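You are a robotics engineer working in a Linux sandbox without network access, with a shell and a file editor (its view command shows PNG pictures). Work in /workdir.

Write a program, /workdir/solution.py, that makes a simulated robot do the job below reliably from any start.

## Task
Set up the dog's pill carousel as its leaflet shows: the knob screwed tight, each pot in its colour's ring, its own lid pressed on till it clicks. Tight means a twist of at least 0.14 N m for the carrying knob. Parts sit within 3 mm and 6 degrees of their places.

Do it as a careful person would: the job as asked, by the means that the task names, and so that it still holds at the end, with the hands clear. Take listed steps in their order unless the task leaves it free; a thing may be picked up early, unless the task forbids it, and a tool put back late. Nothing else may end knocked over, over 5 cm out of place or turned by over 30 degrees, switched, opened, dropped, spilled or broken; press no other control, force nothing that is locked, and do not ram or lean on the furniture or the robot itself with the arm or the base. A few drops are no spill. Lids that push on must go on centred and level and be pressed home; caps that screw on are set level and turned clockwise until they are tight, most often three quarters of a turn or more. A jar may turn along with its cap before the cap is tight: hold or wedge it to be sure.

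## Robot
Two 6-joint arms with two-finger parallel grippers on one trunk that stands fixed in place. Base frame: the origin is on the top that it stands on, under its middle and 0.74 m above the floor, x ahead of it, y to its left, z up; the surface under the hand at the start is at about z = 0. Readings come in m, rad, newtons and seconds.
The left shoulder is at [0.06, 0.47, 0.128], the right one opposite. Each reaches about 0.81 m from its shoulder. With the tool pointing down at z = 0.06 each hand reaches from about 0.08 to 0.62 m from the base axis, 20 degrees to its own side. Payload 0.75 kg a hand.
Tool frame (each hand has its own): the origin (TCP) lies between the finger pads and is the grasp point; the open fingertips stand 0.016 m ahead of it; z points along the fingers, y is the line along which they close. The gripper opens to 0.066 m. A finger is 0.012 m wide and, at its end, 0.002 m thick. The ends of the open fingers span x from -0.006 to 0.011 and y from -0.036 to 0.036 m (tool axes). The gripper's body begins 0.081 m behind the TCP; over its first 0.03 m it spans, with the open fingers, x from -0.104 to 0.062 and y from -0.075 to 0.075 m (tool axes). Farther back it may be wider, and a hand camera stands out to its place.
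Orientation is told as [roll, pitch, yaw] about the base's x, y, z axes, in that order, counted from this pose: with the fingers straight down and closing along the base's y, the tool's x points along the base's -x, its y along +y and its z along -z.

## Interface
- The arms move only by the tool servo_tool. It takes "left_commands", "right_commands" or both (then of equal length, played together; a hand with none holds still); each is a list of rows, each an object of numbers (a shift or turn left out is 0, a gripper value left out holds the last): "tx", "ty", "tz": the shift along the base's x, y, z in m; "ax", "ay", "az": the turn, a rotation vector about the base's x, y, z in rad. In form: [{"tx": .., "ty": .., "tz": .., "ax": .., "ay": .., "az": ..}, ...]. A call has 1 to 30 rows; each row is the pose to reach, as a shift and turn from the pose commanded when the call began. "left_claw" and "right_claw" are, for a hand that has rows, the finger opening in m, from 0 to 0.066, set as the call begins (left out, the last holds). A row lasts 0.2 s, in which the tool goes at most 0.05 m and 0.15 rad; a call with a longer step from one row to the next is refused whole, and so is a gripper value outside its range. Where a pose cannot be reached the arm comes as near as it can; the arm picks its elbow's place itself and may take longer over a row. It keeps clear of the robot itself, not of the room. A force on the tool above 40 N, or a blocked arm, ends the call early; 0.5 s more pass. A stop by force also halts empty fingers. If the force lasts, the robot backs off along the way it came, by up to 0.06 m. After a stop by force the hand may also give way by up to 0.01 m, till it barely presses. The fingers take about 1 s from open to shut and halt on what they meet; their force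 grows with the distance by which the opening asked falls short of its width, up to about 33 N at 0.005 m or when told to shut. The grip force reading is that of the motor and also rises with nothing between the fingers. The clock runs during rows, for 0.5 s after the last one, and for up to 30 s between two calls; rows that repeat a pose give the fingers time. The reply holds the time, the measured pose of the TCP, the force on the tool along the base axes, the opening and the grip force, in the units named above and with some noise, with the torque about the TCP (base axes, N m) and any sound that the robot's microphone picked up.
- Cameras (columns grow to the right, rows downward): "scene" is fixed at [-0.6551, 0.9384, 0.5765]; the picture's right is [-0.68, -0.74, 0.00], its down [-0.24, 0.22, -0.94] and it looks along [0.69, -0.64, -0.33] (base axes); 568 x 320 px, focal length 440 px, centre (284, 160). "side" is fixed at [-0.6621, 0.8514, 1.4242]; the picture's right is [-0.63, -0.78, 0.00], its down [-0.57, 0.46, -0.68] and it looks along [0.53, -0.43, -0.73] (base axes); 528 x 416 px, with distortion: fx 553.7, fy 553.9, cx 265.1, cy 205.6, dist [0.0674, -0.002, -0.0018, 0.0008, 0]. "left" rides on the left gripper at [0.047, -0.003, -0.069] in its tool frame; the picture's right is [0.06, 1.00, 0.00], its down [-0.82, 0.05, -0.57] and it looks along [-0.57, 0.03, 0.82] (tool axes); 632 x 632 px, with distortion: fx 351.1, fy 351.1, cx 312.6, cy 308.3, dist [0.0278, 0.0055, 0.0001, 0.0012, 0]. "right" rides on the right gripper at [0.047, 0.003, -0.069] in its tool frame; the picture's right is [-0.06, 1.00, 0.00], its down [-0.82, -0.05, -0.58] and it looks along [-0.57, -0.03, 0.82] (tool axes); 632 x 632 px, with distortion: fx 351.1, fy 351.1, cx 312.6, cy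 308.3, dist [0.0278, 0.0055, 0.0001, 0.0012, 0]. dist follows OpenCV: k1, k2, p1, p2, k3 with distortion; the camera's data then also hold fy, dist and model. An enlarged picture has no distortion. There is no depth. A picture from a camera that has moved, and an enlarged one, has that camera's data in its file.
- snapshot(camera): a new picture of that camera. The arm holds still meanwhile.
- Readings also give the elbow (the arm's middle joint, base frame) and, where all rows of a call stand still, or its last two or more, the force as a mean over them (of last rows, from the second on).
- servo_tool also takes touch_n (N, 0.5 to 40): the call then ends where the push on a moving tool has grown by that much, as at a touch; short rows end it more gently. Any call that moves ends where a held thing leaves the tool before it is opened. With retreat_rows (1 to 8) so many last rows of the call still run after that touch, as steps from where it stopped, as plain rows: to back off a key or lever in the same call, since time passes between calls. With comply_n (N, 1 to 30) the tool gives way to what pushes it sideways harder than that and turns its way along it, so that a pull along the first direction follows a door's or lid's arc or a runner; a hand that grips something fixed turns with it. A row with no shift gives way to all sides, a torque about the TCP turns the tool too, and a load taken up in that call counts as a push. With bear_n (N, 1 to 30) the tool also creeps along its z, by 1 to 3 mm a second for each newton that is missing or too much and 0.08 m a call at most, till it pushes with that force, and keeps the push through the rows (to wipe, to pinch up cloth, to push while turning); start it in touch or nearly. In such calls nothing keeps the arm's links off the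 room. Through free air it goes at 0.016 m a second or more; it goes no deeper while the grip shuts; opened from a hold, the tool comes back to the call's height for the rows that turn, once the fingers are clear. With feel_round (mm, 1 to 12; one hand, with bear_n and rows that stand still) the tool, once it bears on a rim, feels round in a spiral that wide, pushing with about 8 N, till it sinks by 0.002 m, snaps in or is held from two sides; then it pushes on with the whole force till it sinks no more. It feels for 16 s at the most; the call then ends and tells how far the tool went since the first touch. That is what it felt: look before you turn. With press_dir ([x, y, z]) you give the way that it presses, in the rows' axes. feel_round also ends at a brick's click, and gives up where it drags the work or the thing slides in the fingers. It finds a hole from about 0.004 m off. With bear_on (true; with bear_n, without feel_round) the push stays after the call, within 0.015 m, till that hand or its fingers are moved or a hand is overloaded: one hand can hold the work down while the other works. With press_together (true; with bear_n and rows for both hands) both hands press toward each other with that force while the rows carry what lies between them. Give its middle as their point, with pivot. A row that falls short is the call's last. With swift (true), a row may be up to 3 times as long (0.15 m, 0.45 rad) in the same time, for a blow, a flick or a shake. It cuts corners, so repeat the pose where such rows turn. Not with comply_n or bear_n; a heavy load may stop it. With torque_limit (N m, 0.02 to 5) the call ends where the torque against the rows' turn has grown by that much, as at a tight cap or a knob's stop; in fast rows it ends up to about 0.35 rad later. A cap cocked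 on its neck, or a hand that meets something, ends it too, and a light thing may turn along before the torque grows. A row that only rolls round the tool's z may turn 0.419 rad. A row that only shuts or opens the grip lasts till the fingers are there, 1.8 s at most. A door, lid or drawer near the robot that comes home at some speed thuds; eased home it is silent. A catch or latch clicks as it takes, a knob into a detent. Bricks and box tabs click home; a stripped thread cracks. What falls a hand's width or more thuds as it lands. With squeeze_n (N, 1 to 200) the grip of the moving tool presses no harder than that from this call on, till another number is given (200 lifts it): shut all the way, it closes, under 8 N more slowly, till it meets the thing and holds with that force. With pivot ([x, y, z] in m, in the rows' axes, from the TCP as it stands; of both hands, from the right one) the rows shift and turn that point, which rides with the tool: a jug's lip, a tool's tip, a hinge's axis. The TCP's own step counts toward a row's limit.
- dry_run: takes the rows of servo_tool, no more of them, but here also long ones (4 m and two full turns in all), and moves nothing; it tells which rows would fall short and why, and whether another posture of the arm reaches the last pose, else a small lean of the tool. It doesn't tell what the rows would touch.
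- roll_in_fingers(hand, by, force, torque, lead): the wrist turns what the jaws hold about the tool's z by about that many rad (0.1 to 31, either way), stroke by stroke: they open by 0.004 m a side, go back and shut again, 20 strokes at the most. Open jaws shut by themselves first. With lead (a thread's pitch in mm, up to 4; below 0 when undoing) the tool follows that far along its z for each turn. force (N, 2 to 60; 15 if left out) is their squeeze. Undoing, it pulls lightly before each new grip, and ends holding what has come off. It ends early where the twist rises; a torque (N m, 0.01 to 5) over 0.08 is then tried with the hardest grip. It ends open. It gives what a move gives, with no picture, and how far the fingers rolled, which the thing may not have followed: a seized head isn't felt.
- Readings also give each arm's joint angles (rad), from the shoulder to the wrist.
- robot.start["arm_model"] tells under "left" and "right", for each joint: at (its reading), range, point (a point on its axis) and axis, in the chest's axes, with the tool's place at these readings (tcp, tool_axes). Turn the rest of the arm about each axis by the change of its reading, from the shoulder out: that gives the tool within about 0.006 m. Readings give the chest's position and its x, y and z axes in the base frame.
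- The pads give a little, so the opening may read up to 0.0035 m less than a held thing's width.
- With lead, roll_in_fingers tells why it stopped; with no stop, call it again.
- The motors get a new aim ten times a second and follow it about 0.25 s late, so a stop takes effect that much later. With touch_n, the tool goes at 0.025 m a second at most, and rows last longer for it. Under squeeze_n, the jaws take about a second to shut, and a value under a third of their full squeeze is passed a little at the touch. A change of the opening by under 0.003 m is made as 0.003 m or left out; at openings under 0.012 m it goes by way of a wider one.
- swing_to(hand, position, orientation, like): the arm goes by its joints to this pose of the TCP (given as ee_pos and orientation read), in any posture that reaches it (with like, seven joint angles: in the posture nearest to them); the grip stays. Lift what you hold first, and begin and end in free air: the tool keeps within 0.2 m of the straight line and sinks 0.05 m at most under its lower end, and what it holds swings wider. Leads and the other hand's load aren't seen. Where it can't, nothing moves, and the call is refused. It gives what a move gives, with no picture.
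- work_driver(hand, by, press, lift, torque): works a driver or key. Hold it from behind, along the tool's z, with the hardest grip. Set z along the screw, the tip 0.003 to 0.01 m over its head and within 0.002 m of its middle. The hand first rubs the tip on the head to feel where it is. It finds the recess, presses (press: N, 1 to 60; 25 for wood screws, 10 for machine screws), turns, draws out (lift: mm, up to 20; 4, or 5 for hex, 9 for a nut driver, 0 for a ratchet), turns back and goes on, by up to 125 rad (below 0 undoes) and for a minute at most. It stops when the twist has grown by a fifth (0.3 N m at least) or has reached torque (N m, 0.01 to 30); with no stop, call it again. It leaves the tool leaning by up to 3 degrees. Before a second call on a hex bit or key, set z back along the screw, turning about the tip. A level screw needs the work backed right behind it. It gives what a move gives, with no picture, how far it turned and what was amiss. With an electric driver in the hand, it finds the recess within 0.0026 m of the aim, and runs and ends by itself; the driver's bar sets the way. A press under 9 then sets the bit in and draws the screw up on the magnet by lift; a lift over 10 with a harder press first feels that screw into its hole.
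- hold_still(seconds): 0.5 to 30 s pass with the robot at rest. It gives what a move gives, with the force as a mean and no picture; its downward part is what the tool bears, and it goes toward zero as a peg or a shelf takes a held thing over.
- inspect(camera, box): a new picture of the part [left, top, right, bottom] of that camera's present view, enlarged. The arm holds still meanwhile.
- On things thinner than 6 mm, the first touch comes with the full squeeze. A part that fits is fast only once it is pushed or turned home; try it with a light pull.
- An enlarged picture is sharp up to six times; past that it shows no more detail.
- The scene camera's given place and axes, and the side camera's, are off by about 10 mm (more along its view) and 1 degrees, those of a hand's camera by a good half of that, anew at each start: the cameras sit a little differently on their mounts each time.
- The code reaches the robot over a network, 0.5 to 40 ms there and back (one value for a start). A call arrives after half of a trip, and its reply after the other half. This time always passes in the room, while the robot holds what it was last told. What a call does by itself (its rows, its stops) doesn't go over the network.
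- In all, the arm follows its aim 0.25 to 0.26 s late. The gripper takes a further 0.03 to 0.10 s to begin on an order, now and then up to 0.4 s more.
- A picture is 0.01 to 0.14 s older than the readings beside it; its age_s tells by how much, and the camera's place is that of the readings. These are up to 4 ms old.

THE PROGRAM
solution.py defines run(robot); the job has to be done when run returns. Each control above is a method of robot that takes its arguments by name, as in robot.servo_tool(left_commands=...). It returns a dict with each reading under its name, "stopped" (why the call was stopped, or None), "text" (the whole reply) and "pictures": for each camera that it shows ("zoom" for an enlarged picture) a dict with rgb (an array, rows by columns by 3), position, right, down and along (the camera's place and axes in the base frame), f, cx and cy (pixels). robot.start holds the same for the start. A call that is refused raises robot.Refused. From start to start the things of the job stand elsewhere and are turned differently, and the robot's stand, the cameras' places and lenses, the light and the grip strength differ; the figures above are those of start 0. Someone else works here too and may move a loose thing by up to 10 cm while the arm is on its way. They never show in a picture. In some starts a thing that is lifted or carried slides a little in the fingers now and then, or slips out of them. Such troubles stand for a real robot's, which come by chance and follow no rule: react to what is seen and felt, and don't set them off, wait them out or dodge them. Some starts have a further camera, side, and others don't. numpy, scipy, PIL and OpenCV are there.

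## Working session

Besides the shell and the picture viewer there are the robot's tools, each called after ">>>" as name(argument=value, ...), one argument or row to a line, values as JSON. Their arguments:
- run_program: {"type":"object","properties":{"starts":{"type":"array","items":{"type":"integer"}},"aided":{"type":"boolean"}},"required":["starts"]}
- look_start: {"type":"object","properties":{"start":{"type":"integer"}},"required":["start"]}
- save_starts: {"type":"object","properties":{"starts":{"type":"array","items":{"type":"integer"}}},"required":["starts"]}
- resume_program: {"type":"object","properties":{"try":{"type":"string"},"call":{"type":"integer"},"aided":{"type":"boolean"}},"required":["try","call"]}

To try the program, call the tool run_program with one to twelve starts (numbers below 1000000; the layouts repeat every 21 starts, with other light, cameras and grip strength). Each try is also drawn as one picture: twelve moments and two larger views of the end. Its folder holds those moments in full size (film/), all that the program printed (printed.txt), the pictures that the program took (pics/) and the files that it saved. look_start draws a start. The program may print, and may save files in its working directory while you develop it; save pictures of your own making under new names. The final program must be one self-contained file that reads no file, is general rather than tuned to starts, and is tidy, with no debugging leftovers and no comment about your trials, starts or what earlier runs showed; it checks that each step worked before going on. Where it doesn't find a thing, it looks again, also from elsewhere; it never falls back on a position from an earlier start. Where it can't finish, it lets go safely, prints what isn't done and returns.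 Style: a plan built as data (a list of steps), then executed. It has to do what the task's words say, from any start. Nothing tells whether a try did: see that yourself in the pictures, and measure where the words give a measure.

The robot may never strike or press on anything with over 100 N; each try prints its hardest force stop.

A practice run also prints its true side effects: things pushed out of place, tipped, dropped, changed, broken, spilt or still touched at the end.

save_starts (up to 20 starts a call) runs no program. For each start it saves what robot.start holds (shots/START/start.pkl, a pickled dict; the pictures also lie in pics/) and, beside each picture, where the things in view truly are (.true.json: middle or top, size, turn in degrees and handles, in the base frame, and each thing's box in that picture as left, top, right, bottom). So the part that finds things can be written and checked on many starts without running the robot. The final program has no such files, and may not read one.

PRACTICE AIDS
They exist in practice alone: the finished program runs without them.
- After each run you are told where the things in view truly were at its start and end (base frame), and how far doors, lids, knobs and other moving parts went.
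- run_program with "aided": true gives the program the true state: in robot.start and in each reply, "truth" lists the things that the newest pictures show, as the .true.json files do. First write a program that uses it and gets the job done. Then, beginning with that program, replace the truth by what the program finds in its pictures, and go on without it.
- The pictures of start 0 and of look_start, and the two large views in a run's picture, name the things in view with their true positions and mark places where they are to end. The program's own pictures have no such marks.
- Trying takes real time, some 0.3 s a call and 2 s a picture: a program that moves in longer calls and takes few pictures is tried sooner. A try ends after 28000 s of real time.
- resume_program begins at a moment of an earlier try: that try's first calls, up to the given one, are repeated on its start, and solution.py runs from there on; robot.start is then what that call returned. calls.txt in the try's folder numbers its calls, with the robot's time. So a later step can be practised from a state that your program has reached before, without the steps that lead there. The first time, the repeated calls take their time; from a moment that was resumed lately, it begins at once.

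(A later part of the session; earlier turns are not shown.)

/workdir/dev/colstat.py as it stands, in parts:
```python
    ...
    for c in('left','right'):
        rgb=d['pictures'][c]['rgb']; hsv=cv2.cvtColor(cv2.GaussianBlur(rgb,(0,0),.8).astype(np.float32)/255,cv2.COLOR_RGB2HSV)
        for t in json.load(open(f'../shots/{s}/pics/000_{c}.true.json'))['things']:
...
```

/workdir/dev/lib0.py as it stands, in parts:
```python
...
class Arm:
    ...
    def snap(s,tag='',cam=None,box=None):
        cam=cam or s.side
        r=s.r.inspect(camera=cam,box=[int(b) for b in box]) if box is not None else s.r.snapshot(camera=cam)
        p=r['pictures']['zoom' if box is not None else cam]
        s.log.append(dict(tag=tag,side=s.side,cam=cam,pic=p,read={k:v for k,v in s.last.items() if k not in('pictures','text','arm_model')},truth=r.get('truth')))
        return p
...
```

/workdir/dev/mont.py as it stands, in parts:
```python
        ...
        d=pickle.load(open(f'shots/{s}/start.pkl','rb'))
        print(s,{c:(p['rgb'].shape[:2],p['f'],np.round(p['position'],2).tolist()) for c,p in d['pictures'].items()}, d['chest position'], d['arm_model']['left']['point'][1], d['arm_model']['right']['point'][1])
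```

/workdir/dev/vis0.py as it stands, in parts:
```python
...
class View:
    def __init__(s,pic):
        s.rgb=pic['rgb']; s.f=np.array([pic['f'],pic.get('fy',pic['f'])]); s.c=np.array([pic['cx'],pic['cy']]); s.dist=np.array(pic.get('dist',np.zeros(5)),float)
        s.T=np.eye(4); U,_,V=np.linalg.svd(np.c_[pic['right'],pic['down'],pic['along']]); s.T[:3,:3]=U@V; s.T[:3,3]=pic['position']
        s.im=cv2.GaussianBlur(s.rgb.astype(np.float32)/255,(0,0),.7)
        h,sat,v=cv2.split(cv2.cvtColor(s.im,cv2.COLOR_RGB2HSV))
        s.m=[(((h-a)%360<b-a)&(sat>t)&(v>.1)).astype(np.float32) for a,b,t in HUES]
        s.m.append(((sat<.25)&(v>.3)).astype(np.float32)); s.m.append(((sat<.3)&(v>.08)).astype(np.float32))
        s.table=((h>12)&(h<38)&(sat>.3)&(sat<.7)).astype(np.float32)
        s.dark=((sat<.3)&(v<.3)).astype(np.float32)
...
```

```bash
mkdir -p /workdir/src; cd /workdir/src; cat > p1_head.py <<'E'
"""Set up a seven-day pill carousel: screw the knob on, seat the pots, press the lids on.

The arms are soft and their readings are off by several degrees, so each arm first calibrates
itself by looking at the carousel's base. Every later grasp and insertion is then steered by
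fitting the outlines of the parts, which are all solids of revolution, to the hand camera's picture.
Units are metres, radians and newtons; poses are 4 x 4 matrices.
"""
from collections import namedtuple
from dataclasses import dataclass

import cv2
import numpy as np
from scipy.optimize import least_squares
from scipy.spatial.transform import Rotation


class Trouble(Exception):
    """A step did not go as planned."""


# ------------------------------------------------------------------------------ geometry

UP = np.array([0.0, 0.0, 1.0])
FINGERS_DOWN = np.diag([-1.0, 1.0, -1.0])
inv = np.linalg.inv
norm = np.linalg.norm


def turn(vector):
    return Rotation.from_rotvec(vector).as_matrix()


def turn_vector(matrix):
    return Rotation.from_matrix(matrix).as_rotvec()


def about(axis, angle):
    """Rotation matrices about the x (0), y (1) or z (2) axis, for any array of angles."""
    i, j = (axis + 1) % 3, (axis + 2) % 3
    matrix = np.zeros(np.shape(angle) + (3, 3))
    matrix[..., axis, axis] = 1
    matrix[..., i, i] = matrix[..., j, j] = np.cos(angle)
    matrix[..., j, i] = np.sin(angle)
    matrix[..., i, j] = -np.sin(angle)
    return matrix


def pose(position=(0, 0, 0), rotation=np.eye(3)):
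    matrix = np.zeros(np.broadcast_shapes(np.shape(position)[:-1], np.shape(rotation)[:-2]) + (4, 4))
    matrix[..., :3, :3], matrix[..., :3, 3], matrix[..., 3, 3] = rotation, position, 1
    return matrix


def twist(six):
    """The pose given by a shift and a rotation vector."""
    return pose(six[:3], turn(six[3:]))


def untwist(matrix):
    return np.concatenate([matrix[..., :3, 3], turn_vector(matrix[..., :3, :3])], -1)


def placed(matrix, points):
    return points @ np.swapaxes(matrix[..., :3, :3], -1, -2) + matrix[..., None, :3, 3]


def raised(matrix, height):
    return pose(UP * height) @ matrix


def unit(vector):
    return vector / norm(vector)


def heading(vector):
    return np.arctan2(vector[1], vector[0])


def wrap(angle):
    return (angle + np.pi) % (2 * np.pi) - np.pi


def swing(start, end):
    """The shortest rotation that takes one unit vector to another."""
    return Rotation.align_vectors([end], [start])[0].as_matrix()


def tilt(matrix):
    """How far a pose's z axis is from pointing up."""
    return np.arccos(np.clip(matrix[2, 2], -1, 1))


def hand_axes(yaw, lean):
    """Tool axes with the fingers closing level; lean > 0 draws the tips back towards the camera's side."""
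    return about(2, yaw) @ about(1, lean) @ FINGERS_DOWN


# ------------------------------------------------------------------------------ the parts

COLOURS = ("red", "orange", "yellow", "green", "blue", "purple", "pink")
HUE_AND_SATURATION = {"red": (-12, 10, 0.55), "orange": (10, 35, 0.68), "yellow": (37, 70, 0.5),
                      "green": (80, 170, 0.35), "blue": (200, 243, 0.42), "purple": (248, 300, 0.35),
                      "pink": (305, 348, 0.25)}

# A part is a list of convex pieces, each a profile of (height, radius) from its underside up.
BASE_RADIUS, BASE_TOP, RING_TOP, RING_CIRCLE, STUD_TOP = 0.106, 0.0146, 0.0267, 0.061, 0.032
DISC = [(0, 0.1047), (0.0013, BASE_RADIUS), (0.0128, BASE_RADIUS), (BASE_TOP, 0.1042)]
RING = [(BASE_TOP, 0.0218), (RING_TOP, 0.0218)]
STUD = [(BASE_TOP, 0.003), (STUD_TOP, 0.003)]
SHAPES = {
    "pot": [[(0, 0.0174), (0.0006, 0.018), (0.033, 0.018), (0.034, 0.017)]],
    "lid": [[(0, 0.021), (0.0112, 0.021), (0.0123, 0.0199)]],
    "knob": [[(0, 0.0178), (0.0096, 0.018), (0.0136, 0.014)],
             [(0.0136, 0.008), (0.0575, 0.008)],
             [(0.0575, 0.0076), (0.0634, 0.0158), (0.076, 0.0158), (0.0788, 0.013)]],
}
HEIGHT = {kind: pieces[-1][-1][0] for kind, pieces in SHAPES.items()}
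RADIUS = {kind: max(r for piece in pieces for _, r in piece) for kind, pieces in SHAPES.items()}

Solid = namedtuple("Solid", "pose profile colour")


def ring_pose(colour):
    """Where a colour's ring is on the base; the days run clockwise."""
    angle = np.pi / 2 - COLOURS.index(colour) * 2 * np.pi / len(COLOURS)
    return pose([RING_CIRCLE * np.cos(angle), RING_CIRCLE * np.sin(angle), 0])


def base_solids(where=np.eye(4)):
    return [Solid(where, DISC, "white")] + [Solid(where @ ring_pose(c), RING, c) for c in COLOURS]


def part_solids(kind, colour, where=np.eye(4)):
    return [Solid(where, profile, colour) for profile in SHAPES[kind]]


def shifted(matrix, solids):
    return [solid._replace(pose=matrix @ solid.pose) for solid in solids]


def bounds(solid):
    """Bottom, top and radius of the cylinder that encloses a solid."""
    return solid.profile[0][0], solid.profile[-1][0], max(r for _, r in solid.profile)


def rim_points(profile, count):
    angle = np.linspace(0, 2 * np.pi, count, endpoint=False)
    return np.vstack([np.c_[r * np.cos(angle), r * np.sin(angle), np.full(count, z)] for z, r in profile])


def distance_to(solid, points):
    """Signed distance of points from the cylinder that encloses a solid."""
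    bottom, top, radius = bounds(solid)
    local = (points - solid.pose[:3, 3]) @ solid.pose[:3, :3]
    out = np.hypot(local[..., 0], local[..., 1]) - radius
    beyond = np.maximum(bottom - local[..., 2], local[..., 2] - top)
    return np.hypot(np.maximum(out, 0), np.maximum(beyond, 0)) + np.minimum(np.maximum(out, beyond), 0)


def hides(solid, eye, points):
    """Which points lie behind or inside a solid's cylinder, as seen from the eye."""
    bottom, top, radius = bounds(solid)
    start = (eye - solid.pose[:3, 3]) @ solid.pose[:3, :3]
    ray = (points - eye) @ solid.pose[:3, :3] + 1e-12
    a, b = (ray[:, :2] ** 2).sum(1), ray[:, :2] @ start[:2]
    root = np.sqrt(np.maximum(b * b - a * (start[:2] @ start[:2] - radius ** 2), 0))
    ends = (np.array([[bottom], [top]]) - start[2]) / ray[:, 2]
    enter = np.maximum(np.maximum((-b - root) / a, ends.min(0)), 0)
    leave = np.minimum(np.minimum((-b + root) / a, ends.max(0)), 0.995)
    return enter < leave


# ------------------------------------------------------------------------------ the hand

OPEN = 0.066
TIP = np.array([0.0025, 0.0, 0.016])
# A finger's sections in the tool frame: z, least x, greatest x, thickness.
FINGER = [(0.016, -0.006, 0.011, 0.003), (-0.03, -0.014, 0.019, 0.02), (-0.081, -0.022, 0.027, 0.028)]
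# Boxes in the tool frame: the gripper's body, the bracket behind it, the camera and the wrist.
HAND_BOXES = [((-0.035, -0.075, -0.111), (0.04, 0.075, -0.081)), ((-0.13, -0.025, -0.15), (-0.035, 0.025, -0.092)),
              ((0.035, -0.02, -0.111), (0.062, 0.02, -0.069)), ((-0.04, -0.04, -0.22), (0.04, 0.04, -0.111))]


def finger_points(opening, side, depths=None):
    """Points on the surface of one finger (side is +1 or -1), in the tool frame."""
    z, low, high, thick = np.array(FINGER[::-1]).T
    return np.array([(x, side * (opening / 2 + y), depth)
                     for depth in (z if depths is None else depths)
                     for x in np.linspace(np.interp(depth, z, low), np.interp(depth, z, high), 3)
                     for y in (0, np.interp(depth, z, thick))])


def box_points(low, high):
    axes = [np.linspace(a, b, 2 + int((b - a) / 0.028)) for a, b in zip(low, high)]
    points = np.stack(np.meshgrid(*axes), -1).reshape(-1, 3)
    return points[(np.isclose(points, low) | np.isclose(points, high)).any(1)]


HAND_POINTS = np.vstack([box_points(*box) for box in HAND_BOXES])


def hand_points(opening):
    depths = (0.016, 0.008, 0, -0.01, -0.02, -0.03, -0.045, -0.06)
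    return np.vstack([finger_points(opening, side, depths) for side in (1, -1)] + [HAND_POINTS])


E
cat > p2_vision.py <<'E'
# ------------------------------------------------------------------------------ seeing

Fit = namedtuple("Fit", "pose information support count")


class View:
    """A hand camera's picture, sorted by colour, with the pose from which it was taken."""

    def __init__(self, picture):
        self.focal = np.array([picture["f"], picture.get("fy", picture["f"])], float)
        self.centre = np.array([picture["cx"], picture["cy"]], float)
        self.distortion = np.array(picture.get("dist", np.zeros(5)), float)
        self.image = cv2.GaussianBlur(picture["rgb"].astype(np.float32) / 255, (0, 0), 0.7)
        self.size = np.array(self.image.shape[1::-1])
        self.pose = camera_pose(picture)
        self.fingers = np.zeros(self.image.shape[:2], np.uint8)
        hue, saturation, value = cv2.split(cv2.cvtColor(self.image, cv2.COLOR_RGB2HSV))
        masks = {name: ((hue - low) % 360 < high - low) & (saturation > least) & (value > 0.1)
                 for name, (low, high, least) in HUE_AND_SATURATION.items()}
        masks["table"] = (hue > 12) & (hue < 38) & (saturation > 0.3) & ~masks["orange"]
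        masks["white"] = (saturation < 0.25) & (value > 0.3)
        masks["grey"] = (saturation < 0.3) & (value > 0.06)
        self.value = value
        self.masks = {name: mask.astype(np.uint8) for name, mask in masks.items()}

    def distort(self, local):
        """Pixels of points that are given in the camera's own frame."""
        depth = np.maximum(local[..., 2], 1e-3)
        x, y = np.clip(local[..., 0] / depth, -9, 9), np.clip(local[..., 1] / depth, -9, 9)
        k1, k2, p1, p2, k3 = self.distortion
        r2 = np.minimum(x * x + y * y, 3)
        gain = 1 + r2 * (k1 + r2 * (k2 + r2 * k3))
        bent = np.stack([x * gain + 2 * p1 * x * y + p2 * (r2 + 2 * x * x),
                         y * gain + p1 * (r2 + 2 * y * y) + 2 * p2 * x * y], -1)
        return bent * self.focal + self.centre

    def local(self, points):
        return (points - self.pose[:3, 3]) @ self.pose[:3, :3]

    def pixels(self, points):
        return self.distort(self.local(points))

    def on_plane(self, pixels, height):
        """Where the rays through the pixels meet the level plane at that height."""
        matrix = np.array([[self.focal[0], 0, self.centre[0]], [0, self.focal[1], self.centre[1]], [0, 0, 1]])
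        flat = cv2.undistortPoints(np.reshape(pixels, (-1, 1, 2)).astype(float), matrix, self.distortion)[:, 0]
        rays = np.c_[flat, np.ones(len(flat))] @ self.pose[:3, :3].T
        return self.pose[:3, 3] + rays * ((height - self.pose[2, 3]) / np.minimum(rays[:, 2:], -1e-3))

    @staticmethod
    def sample(image, pixels, outside=0):
        pixels = np.asarray(pixels, np.float32)
        flat = pixels if pixels.ndim == 3 else pixels[None]
        smooth = cv2.INTER_NEAREST if image.dtype == np.uint8 else cv2.INTER_LINEAR
        values = cv2.remap(image, flat, None, smooth, borderMode=cv2.BORDER_CONSTANT, borderValue=(outside,) * 3)
        return values if pixels.ndim == 3 else values[0]

    def shows(self, points):
        """Which points are within the picture and not behind a finger."""
        return self.sample(self.fingers, self.pixels(points), outside=1) == 0

    def shadow(self, clouds, margin=0):
        """A mask of the convex hulls of these clouds of points."""
        mask = np.zeros(self.image.shape[:2], np.uint8)
        for cloud in clouds:
            local = self.local(cloud)
            local = local[local[:, 2] > 0.004]
            if len(local) > 2:
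                cv2.fillConvexPoly(mask, cv2.convexHull(self.distort(local).round().astype(np.int32)), 1)
        return cv2.dilate(mask, round_kernel(margin)) if margin else mask

    def silhouette(self, solids, margin=0):
        return self.shadow([placed(s.pose, rim_points(s.profile, 32)) for s in solids], margin)

    def outline(self, solid):
        """Points along a solid's outline, with their outward normals in the picture."""
        points = placed(solid.pose, rim_points(solid.profile, 120))
        local = self.local(points)
        ahead = local[:, 2] > 0.01
        if ahead.sum() < 30:
            return np.zeros((0, 3)), np.zeros((0, 2))
        points, flat = points[ahead], local[ahead, :2] / local[ahead, 2:] * self.focal
        hull = cv2.convexHull(flat.astype(np.float32), returnPoints=False)[:, 0]
        hull = np.r_[hull, hull[0]]
        length = np.r_[0, np.cumsum(norm(np.diff(flat[hull], axis=0), axis=1))]
        count = int(np.clip(length[-1] / 3, 24, 600))
        along = (np.arange(count) + 0.5) * length[-1] / count
        k = np.searchsorted(length, along) - 1
        share = ((along - length[k]) / (length[k + 1] - length[k]))[:, None]
        first, second = points[hull[k]], points[hull[k + 1]]
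        tangent = self.pixels(second) - self.pixels(first)
        normal = np.c_[tangent[:, 1], -tangent[:, 0]] / np.maximum(norm(tangent, axis=1), 1e-9)[:, None]
        return first * (1 - share) + second * share, normal

    def edges(self, pixels, normals, colour, reach):
        """Along each normal, the nearest edge that has this colour (None: any) on its inner side only."""
        steps = np.arange(-reach - 4, reach + 4.01, 0.5)
        lines = pixels[:, None] + normals[:, None] * steps[None, :, None]
        shade = self.sample(self.image, lines)
        slope = np.pad(norm(shade[:, 2:] - shade[:, :-2], axis=2), ((0, 0), (1, 1)))
        hidden = self.sample(self.fingers, lines, outside=1)
        i = np.arange(8, len(steps) - 8)
        good = slope[:, i] >= np.maximum.reduce([slope[:, i + k] for k in range(-4, 5)])
        good &= (slope[:, i] > 0.025) & (hidden[:, i - 4] + hidden[:, i + 6] == 0)
        if colour is not None:
            inner = self.sample(self.masks[colour], lines)
            outer = 1 - inner if colour in COLOURS else self.sample(self.masks["table"], lines)
            good &= (inner[:, i - 3] + inner[:, i - 5] > 0) & (outer[:, i + 4] + outer[:, i + 6] == 2)
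        rows = np.arange(len(pixels))
        best = np.where(good, np.abs(steps[i]), np.inf).argmin(1)
        before, peak, after = (slope[rows, i[best] + k] for k in (-1, 0, 1))
        offset = steps[i[best]] + 0.25 * (before - after) / np.minimum(before - 2 * peak + after, -1e-9)
        return pixels + normals * offset[:, None], good[rows, best]

    def match(self, solids, others, reach):
        """Pair the visible outline points of the solids with edges; also tells how many were visible."""
        pairs, count = [(np.zeros((0, 3)), np.zeros((0, 2)), np.zeros((0, 2)))], 0
        for solid in solids:
            points, normals = self.outline(solid)
            if not len(points):
                continue
            pixels = self.pixels(points)
            seen = self.sample(self.fingers, pixels + 3 * normals, outside=1) == 0
            behind = points + (points - self.pose[:3, 3]) * 2
            for other in solids + others:
                if other is not solid and other.profile is not DISC:
                    alike = other.colour == solid.colour
                    seen &= ~hides(other, self.pose[:3, 3], behind if alike else points)
            if seen.any():
                edge, found = self.edges(pixels[seen], normals[seen], solid.colour, reach)
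                pairs.append((points[seen][found], normals[seen][found], edge[found]))
                count += seen.sum()
        return [np.vstack(column) for column in zip(*pairs)] + [count]

    def fit(self, solids, guess, doubt, search, others=()):
        """Move a body (solids in its own frame) from the guess until its outline lies on the picture's edges.

        doubt holds the guess's standard deviations along and about the body's axes, search is how far
        away (m) edges are first looked for, and others are known solids that may hide the body.
        """
        where, weight = guess, np.asarray(doubt, float) ** -2
        first = np.clip(search * self.focal[0] / norm(self.local(guess[:3, 3])), 2, 60)
        reaches = [first] + [r for r in (40, 27, 18, 12, 8, 5, 3) if r <= first] + [2, 2]
        for reach in reaches:
            points, normals, edges, count = self.match(shifted(where, solids), list(others), round(reach))
            if len(points) < 6:
                return Fit(guess, np.zeros((6, 6)), 0.0, count)
            points, scale = placed(inv(where), points), max(0.3, reach / 4)
            for _ in range(5):
                local = self.local(placed(where, points))
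                miss = ((self.distort(local) - edges) * normals).sum(1)
                pull = normals * self.focal
                pull = np.c_[pull, -(pull * local[:, :2]).sum(1) / local[:, 2]] / local[:, 2:]
                pull = pull @ self.pose[:3, :3].T @ where[:3, :3]
                jacobian = np.c_[pull, np.cross(points, pull)]
                weighted = jacobian.T / (4 * (scale ** 2 + miss ** 2))
                information = weighted @ jacobian
                slope = weighted @ miss + weight * untwist(inv(guess) @ where)
                where = where @ twist(-np.linalg.solve(information + np.diag(weight), slope))
        return Fit(where, information, (np.abs(miss) < 1).sum() / count, count)

    def search_base(self):
        """The level pose at which the pattern of seven coloured rings best matches the picture."""
        cell, pad = 0.004, 16
        xs, ys = np.arange(-0.1, 0.7, cell), np.arange(-0.5, 0.5, cell)
        pixels = self.pixels(np.stack(np.meshgrid(xs, ys, [(BASE_TOP + RING_TOP) / 2]), -1)[:, :, 0])
        spot, disc = (round_kernel(round(r / cell)).astype(np.float32) for r in (0.024, BASE_RADIUS))
        band = round_kernel(round(0.14 / cell)).astype(np.float32) - np.pad(disc, round(0.14 / cell) - len(disc) // 2)

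        def share(name, kernel):
            return cv2.filter2D(self.sample(self.masks[name], pixels).astype(np.float32), -1, kernel / kernel.sum())

        maps = {colour: np.pad(np.minimum(share(colour, spot), 0.45), pad) for colour in COLOURS}
        on_table = np.minimum(share("table", band) / 0.3, 1) * (share("table", disc) < 0.25)
        best = (-1, None)
        for yaw in np.arange(0, 2 * np.pi, 0.07):
            score = 0
            for colour, found in maps.items():
                j, i = pad + np.round(about(2, yaw) @ ring_pose(colour)[:3, 3] / cell).astype(int)[:2]
                score = score + found[i:i + len(ys), j:j + len(xs)]
            score = score * on_table
            i, j = np.unravel_index(score.argmax(), score.shape)
            if score[i, j] > best[0]:
                best = (score[i, j], pose([xs[j], ys[i], 0], about(2, yaw)))
        return best[1] if best[0] > 0.8 else None


def round_kernel(radius):
    return cv2.getStructuringElement(cv2.MORPH_ELLIPSE, (2 * radius + 1, 2 * radius + 1))


def camera_pose(picture):
    axes = np.c_[picture["right"], picture["down"], picture["along"]]
    return pose(picture["position"], Rotation.from_matrix(axes).as_matrix())


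E
cat > p3_arm.py <<'E'
# ------------------------------------------------------------------------------ the arms

ROW_KEYS = ("tx", "ty", "tz", "ax", "ay", "az")
MOST_ROWS = 30
# Joint ranges used in planning; shoulder and elbow are counted from the stretched, upright arm.
JOINT_LOW = np.array([-2.9, -1.2, 0.22, -2.2, 0.25, -2.95])
JOINT_HIGH = np.array([2.9, 1.38, 2.82, 2.2, 2.14, 2.95])
# An arm's errors: six joint offsets, the camera's shift and turn on its mount, three sag factors.
ERROR_MEAN = np.r_[np.zeros(12), 0.005, 0.005, 0.004]
ERROR_DOUBT = np.r_[0.025, 0.012, 0.015, 0.04, 0.04, 0.04, 0.004, 0.004, 0.008, 0.008, 0.008, 0.008, 0.008, 0.004, 0.003]


class Arm:
    """One arm. Poses and joint angles are true ones, corrected for the arm's errors, unless called read."""

    def __init__(self, robot, side):
        self.robot, self.side, self.reply = robot, side, robot.start
        model = robot.start["arm_model"][side]
        shoulder, elbow, wrist = (np.array(model["point"][k]) for k in (1, 3, 5))
        self.shoulder = shoulder + robot.start["chest position"]
        self.lengths = norm(elbow - shoulder), norm(wrist - elbow), norm(model["tcp"] - wrist)
        self.inward = -np.sign(self.shoulder[1])
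        self.mount = inv(self.read_pose()) @ camera_pose(robot.start["pictures"][side])
        self.errors = ERROR_MEAN.copy()
        self.calibrated = False
        self.opening = OPEN
        # Friction gives each joint a dead band; slack is where the command lies within it.
        self.band = np.array([0.007, 0.01, 0.009, 0.007, 0.005, 0.007])
        self.slack = np.zeros(6)

    # ---- kinematics

    def links(self, q):
        """Axes of the upper arm, forearm, wrist and tool; the z axis of each points along it."""
        upper = about(2, q[..., 0]) @ about(1, q[..., 1])
        fore = upper @ about(1, q[..., 2])
        wrist = fore @ about(2, q[..., 3]) @ about(1, q[..., 4])
        return upper, fore, wrist, wrist @ about(2, q[..., 5])

    def forward(self, q):
        upper, fore, _, tool = self.links(q)
        return pose(self.shoulder + sum(link[..., 2] * size for link, size in zip((upper, fore, tool), self.lengths)), tool)

    def inverse(self, tool):
        """Joint angles for tool poses, with the elbow up; a pose too far away gives a stretched elbow."""
        upper, fore, hand = self.lengths
        wrist = tool[..., :3, 3] - tool[..., :3, 2] * hand - self.shoulder
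        waist = np.arctan2(wrist[..., 1], wrist[..., 0])
        elbow = np.arccos(np.clip(((wrist ** 2).sum(-1) - upper ** 2 - fore ** 2) / (2 * upper * fore), -1, 1))
        shoulder = (np.arctan2(np.hypot(wrist[..., 0], wrist[..., 1]), wrist[..., 2])
                    - np.arctan2(fore * np.sin(elbow), upper + fore * np.cos(elbow)))
        rest = np.swapaxes(about(2, waist) @ about(1, shoulder + elbow), -1, -2) @ tool[..., :3, :3]
        return np.stack([waist, shoulder, elbow, np.arctan2(rest[..., 1, 2], rest[..., 0, 2]),
                         np.arccos(np.clip(rest[..., 2, 2], -1, 1)), np.arctan2(rest[..., 2, 1], -rest[..., 2, 0])], -1)

    def reaches(self, tool):
        q = self.inverse(tool) - self.errors[:6]
        return ((q > JOINT_LOW) & (q < JOINT_HIGH)).all(-1)

    def correction(self, q, errors):
        """What has to be added to joint readings: their offsets and the sag under the arm's weight."""
        upper, fore, wrist, tool = self.links(q)
        hand = np.cross(tool[..., 2], -UP)
        sag = np.zeros(q.shape)
        sag[..., 2] = errors[12] * ((np.cross(fore[..., 2], -UP) + 0.2 * hand) * upper[..., 1]).sum(-1)
        sag[..., 3] = errors[13] * (hand * fore[..., 2]).sum(-1)
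        sag[..., 4] = errors[14] * (hand * wrist[..., 1]).sum(-1)
        return errors[:6] + sag

    def true_camera(self, read_q, errors):
        return self.forward(read_q + self.correction(read_q, errors)) @ self.mount @ twist(errors[6:12])

    def read_pose(self):
        rotation = Rotation.from_euler("xyz", self.reply[f"{self.side}_orientation"]).as_matrix()
        return pose(self.reply[f"{self.side}_ee_pos"], rotation @ FINGERS_DOWN)

    @property
    def read_q(self):
        return self.inverse(self.read_pose())

    @property
    def q(self):
        return self.read_q + self.correction(self.read_q, self.errors)

    @property
    def pose(self):
        return self.forward(self.q)

    @property
    def camera(self):
        """The camera's pose in the tool frame."""
        return self.mount @ twist(self.errors[6:12])

    @property
    def width(self):
        return self.reply[f"{self.side}_grip_width"]

    # ---- looking

    def look(self):
        """A picture from this hand, with the fingers masked; view.tool is the tool's pose at that moment."""
        view = View(self.robot.snapshot(camera=self.side)["pictures"][self.side])
        view.read_q = self.inverse(view.pose @ inv(self.mount))
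        view.pose = self.true_camera(view.read_q, self.errors)
        view.tool = view.pose @ inv(self.camera)
        depths = np.linspace(FINGER[0][0], FINGER[-1][0], 12)
        fingers = [placed(view.tool, finger_points(self.width, side, depths)) for side in (1, -1)]
        view.fingers = view.shadow(fingers, 4 if self.calibrated else 12)
        return view

    # ---- moving

    def servo(self, commands, **options):
        """Play joint commands, given as readings, in one call; they count from the present command."""
        start = self.forward(self.read_q + self.slack)
        goals = self.forward(np.asarray(commands))
        steps = np.c_[goals[:, :3, 3] - start[:3, 3], turn_vector(goals[:, :3, :3] @ start[:3, :3].T)]
        options[f"{self.side}_commands"] = [dict(zip(ROW_KEYS, map(float, step))) for step in steps]
        self.reply = self.robot.servo_tool(**options)
        return self.reply

    def spaced(self, path, step):
        """Evenly spaced joint positions along a path, at most step (m) and three times that (rad) apart."""
        fine = np.vstack([np.linspace(a, b, 8, endpoint=False) for a, b in zip(path, path[1:])] + [path[-1:]])
        tools = self.forward(fine)
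        moves = untwist(inv(tools[:-1]) @ tools[1:])
        length = np.r_[0, np.cumsum(np.maximum(norm(moves[:, :3], axis=1), norm(moves[:, 3:], axis=1) / 3) + 1e-9)]
        marks = np.linspace(0, length[-1], int(np.ceil(length[-1] / step)) + 1)
        return np.stack([np.interp(marks, length, joint) for joint in fine.T], -1)

    def follow(self, path, step=0.032, learn=False):
        """Go through true joint positions, leading each joint by its dead band in the way it has to go."""
        path = np.atleast_2d(path)
        path = self.spaced(np.vstack([self.read_q, path - self.correction(path, self.errors)]), step)
        fine = np.array([6, 6, 8, 15, 15, 30]) * 1e-4
        ways, anchor, way = [], path[0].copy(), np.zeros(6)
        for q in path[1:]:
            moving = np.abs(q - anchor) > fine
            way, anchor = np.where(moving, np.sign(q - anchor), way), np.where(moving, q, anchor)
            ways.append(way)
        commands = path[1:] + self.band * np.array(ways)
        self.play(np.vstack([commands, commands[-1:]]))
        slack = commands[-1] - self.read_q
        if learn:
            self.band = np.where(way != 0, np.clip((way * slack + self.band) / 2, 0.002, 0.03), self.band)
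        slid = (way != 0) & (learn | (way * (self.read_q - path[0]) > 0.003))
        self.slack = np.where(slid, way * self.band, np.clip(slack, -self.band, self.band))

    def play(self, commands):
        """Send joint commands in as many calls as they need, with no row longer than is allowed."""
        rows = [self.read_q + self.slack]
        for command in commands:
            rows.extend(self.spaced(np.array([rows[-1], command]), 0.045)[1:])
        for first in range(1, len(rows), MOST_ROWS):
            chunk = rows[first:first + MOST_ROWS]
            stopped = self.servo(chunk)["stopped"]
            self.slack = np.zeros(6) if stopped else chunk[-1] - self.read_q
            if stopped:
                raise Trouble(f"the {self.side} arm was stopped: {stopped}")

    def miss(self, goal):
        """How far the fingertips are from where they are to be; a turn counts with a lever of 5 cm."""
        error = untwist(inv(goal @ pose(TIP)) @ self.pose @ pose(TIP))
        return max(norm(error[:3]), 0.05 * norm(error[3:5]))

    def settle(self, goal, within, tries=6):
        """Correct the tool's pose in free air until it is that near the goal; tells whether it got there."""
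        for _ in range(tries):
            if self.miss(goal) < within:
                return True
            self.follow(self.inverse(goal), learn=self.miss(goal) < 0.015)
        return self.miss(goal) < within

    def slide(self, goal, step=0.01, learn=False):
        """Move the tool along a straight line."""
        start = self.pose
        shift, rotation = goal[:3, 3] - start[:3, 3], turn_vector(goal[:3, :3] @ start[:3, :3].T)
        shares = np.linspace(0, 1, 3 + int(norm(shift) / 0.01 + norm(rotation) / 0.05))[1:, None]
        tools = pose(start[:3, 3] + shares * shift, turn(shares * rotation) @ start[:3, :3])
        self.follow(self.inverse(tools), step, learn)

    def claw(self, opening, **options):
        """Set the fingers' opening, with the arm at rest, and wait until they are there."""
        self.opening = float(opening)
        rest = [self.read_q] * 4
        self.servo(rest, **{f"{self.side}_claw": self.opening}, **options)
        self.slack = np.zeros(6)


def solve_errors(arm, sightings):
    """The arm's errors that best explain its sightings of the base, each (read joints, base as seen, weights).

    The base may have been moved between two sightings, so breaks in the series are tried as well.
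    Returns the errors, the base's last pose and the mean squared misfit.
    """
    joints, seen, weights = (np.array(column) for column in zip(*sightings))

    def solve(breaks, errors):
        period = np.searchsorted(sorted(breaks), np.arange(len(seen)), side="right")
        found = arm.true_camera(joints, errors) @ seen
        rough = np.array([found[period == k][0] for k in range(len(breaks) + 1)])
        start = np.r_[errors, np.c_[rough[:, :2, 3], np.arctan2(rough[:, 1, 0], rough[:, 0, 0])].ravel()]

        def bases(x):
            flat = x[len(errors):].reshape(-1, 3)
            return pose(flat * [1, 1, 0], about(2, flat[:, 2]))

        def misfit(x):
            gaps = untwist(inv(arm.true_camera(joints, x[:len(errors)]) @ seen) @ bases(x)[period])
            return np.r_[(weights @ gaps[..., None]).ravel(), (x[:len(errors)] - ERROR_MEAN) / ERROR_DOUBT]

        best = least_squares(misfit, start, x_scale=0.01, loss="soft_l1", f_scale=2, max_nfev=30)
        return best.cost + 15 * len(breaks), best.x[:len(errors)], bases(best.x)[-1], breaks, np.mean(best.fun ** 2)

    best = solve([], arm.errors)
    while best[4] > 1 and len(best[3]) < min(2, len(seen) - 1):
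        other = min((solve(best[3] + [k], ERROR_MEAN) for k in range(1, len(seen)) if k not in best[3]),
                    key=lambda solution: solution[0])
        if other[0] >= best[0]:
            break
        best = other
    return best[1], best[2], best[4]


def sighting(view, fit):
    """What solve_errors needs to know about one fit of the base."""
    spread = inv(fit.information + np.eye(6)) + np.diag([2e-4] * 3 + [1e-3] * 3) ** 2
    return view.read_q, inv(view.pose) @ fit.pose, np.linalg.cholesky(inv(spread)).T


E
cd ../dev; cat > core.py <<'E'
import glob
for _f in sorted(glob.glob('/workdir/src/p*.py')): exec(compile(open(_f).read(),_f,'exec'))
np.set_printoptions(linewidth=200,suppress=True)
E
cat > testcal.py <<'E'
from core import *
import pickle,time
class Fake:
    def snapshot(s,camera): return {'pictures':{camera:s.pic}}
for s in(5,7,12,8):
    st,log=pickle.load(open(f'../runs/005_start{s}/log.pkl','rb')); r=Fake(); r.start=st
    for side in('right','left'):
        arm=Arm(r,side); S=[]; sup=[]; t=time.time()
        for l in [l for l in log if l['side']==side]:
            r.pic=l['pic']; v=arm.look(); g=v.search_base()
            if g is None: print('none'); continue
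            f=v.fit(base_solids(),g,[.02]*3+[.1]*3,.02); sup.append(f.support); S.append(sighting(v,f))
        t=(time.time()-t)/len(S); t0=time.time()
        e,b,m=solve_errors(arm,S); t0=time.time()-t0
        print(s,side,np.percentile(sup,[0,50]).round(2),round(t,2),round(t0,2),round(m,2),np.degrees(e[:6]).round(1),(e[6:9]*1000).round(1),np.degrees(e[9:]).round(2))
        for sub in(S[:7],S[12:19]):
            e2,b2,m2=solve_errors(arm,sub); print('    ',round(m2,2),np.degrees((e2-e)[:6]).round(1),((e2-e)[6:9]*1000).round(1),np.degrees((e2-e)[9:]).round(2))
E
python3 testcal.py
```

```text
5 right [0.71 0.83] 0.18 4.68 1.08 [0.  0.2 0.2 1.7 3.3 1. ] [ 1.  -1.4  3.3] [-0.09 -0.19 -0.1  -0.12  0.25  0.34]
     0.57 [-0.   0.2 -0.4 -0.   0.2  0.2] [ 0.1 -0.4 -0.1] [-0.1  -0.    0.01  0.16 -0.07 -0.08]
     0.75 [-0.  -0.1 -0.3 -0.1  0.   0. ] [-0.3 -0.1  0.1] [-0.04  0.02  0.02  0.4   0.02 -0.11]
5 left [0.74 0.79] 0.17 5.02 1.68 [-0.   0.5 -0.1  3.2 -2.3  3.9] [-1.9  2.5 12.6] [-0.65 -0.13  0.08  0.61  0.12  0.21]
     1.03 [-0.  -0.   0.1  0.1 -0.   0.3] [ 1.4 -0.1  0.5] [ 0.03 -0.08 -0.06 -0.09  0.08  0.03]
     1.25 [ 0.  -0.   0.4 -0.   0.  -0.2] [-0.3 -0.4  0.1] [-0.13  0.02  0.01 -0.4   0.1  -0.11]
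7 right [0.66 0.83] 0.19 0.09 0.85 [ 0.   0.4 -0.8  0.9 -0.6  0.8] [ 0.5 -4.5 -7.1] [-0.42  0.38  0.29  0.75  0.42  0.23]
     0.85 [-0.   0.1  0.  -0.   0.   0. ] [-0.1  0.2 -0.2] [-0.04 -0.04 -0.02 -0.12 -0.18 -0.02]
     0.33 [-0.   0.   0.6  0.  -0.1 -0.3] [-0.2  0.  -0.3] [-0.06 -0.04 -0.04 -0.57 -0.12 -0.08]
7 left [0.66 0.78] 0.18 3.7 1.99 [ 0.   0.7 -0.8 -1.1 -0.2 -1.6] [ 1.7 -3.3  1. ] [-0.32  0.68  0.3   0.63  0.28  0.46]
     1.79 [-0.   0.1  0.1 -0.   0.1  0.2] [ 0.2 -0.7 -0.8] [-0.13 -0.04 -0.01 -0.19  0.04 -0.12]
     1.29 [-0.  -0.2  0.4  0.   0.   0.4] [ 1.3 -0.7  0.4] [-0.01 -0.07 -0.03 -0.29  0.04 -0.24]
12 right [0.65 0.79] 0.18 4.05 1.18 [ 0.   0.3 -0.1 -0.2 -3.  -0.3] [-6.5 -0.5 -7.4] [-0.37  0.77  0.54  0.35  0.4   0.21]
     0.77 [-0.   0.1 -0.3  0.  -0.   0. ] [ 0.1  0.3 -0.1] [ 0.03 -0.02 -0.01  0.23 -0.22 -0.04]
     0.37 [-0.  -0.2  0.3 -0.  -0.2 -0.2] [-0.2  0.2  0.2] [ 0.06  0.01 -0.01 -0.05 -0.05 -0.08]
12 left [0.67 0.79] 0.18 0.11 0.75 [ 0.   0.5  0.5  4.3 -0.4 -0.3] [-0.8  1.1 -4. ] [-0.51 -0.49 -0.33 -0.27  0.23  0.26]
     0.64 [-0.  -0.1 -0.3 -0.  -0.1 -0. ] [-0.6 -0.2 -0.2] [-0.03  0.05  0.04  0.45 -0.03  0.02]
     0.48 [-0.  -0.  -0.4  0.1  0.   0.3] [ 0.9 -0.3  0.4] [-0.01 -0.06 -0.03  0.34  0.08 -0.09]
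8 right [0.58 0.79] 0.18 3.55 1.48 [ 0.   0.6 -0.9  1.8  0.8  0.8] [-4.8 -3.7  3.7] [-0.18  0.07  0.14  0.96  0.24  0.21]
     1.44 [-0.   0.  -0.  -0.  -0.   0.2] [0.2 0.4 0.3] [ 0.04  0.03  0.03  0.01 -0.18 -0.14]
     0.71 [-0.  -0.1  1.2  0.1 -0.  -0.1] [ 0.2 -0.1  0.1] [-0.06 -0.07 -0.06 -1.03  0.08 -0.01]
8 left [0.55 0.68] 0.17 3.8 2.12 [ 0.  -0.1  0.2 -0.7  1.  -2.4] [-0.3 -5.9  7. ] [ 0.19 -0.15 -0.21 -0.33  0.54  0.34]
     1.87 [-0.  -0.   0.  -0.  -0.1 -0. ] [ 0.3  0.8 -0.4] [ 0.07 -0.02 -0.02  0.13 -0.27 -0.14]
     0.67 [-0.  -0.  -0.6 -0.  -0.1 -0.3] [-0.6  0.4 -0.1] [-0.04 -0.07 -0.06  0.71 -0.13 -0.05]
```

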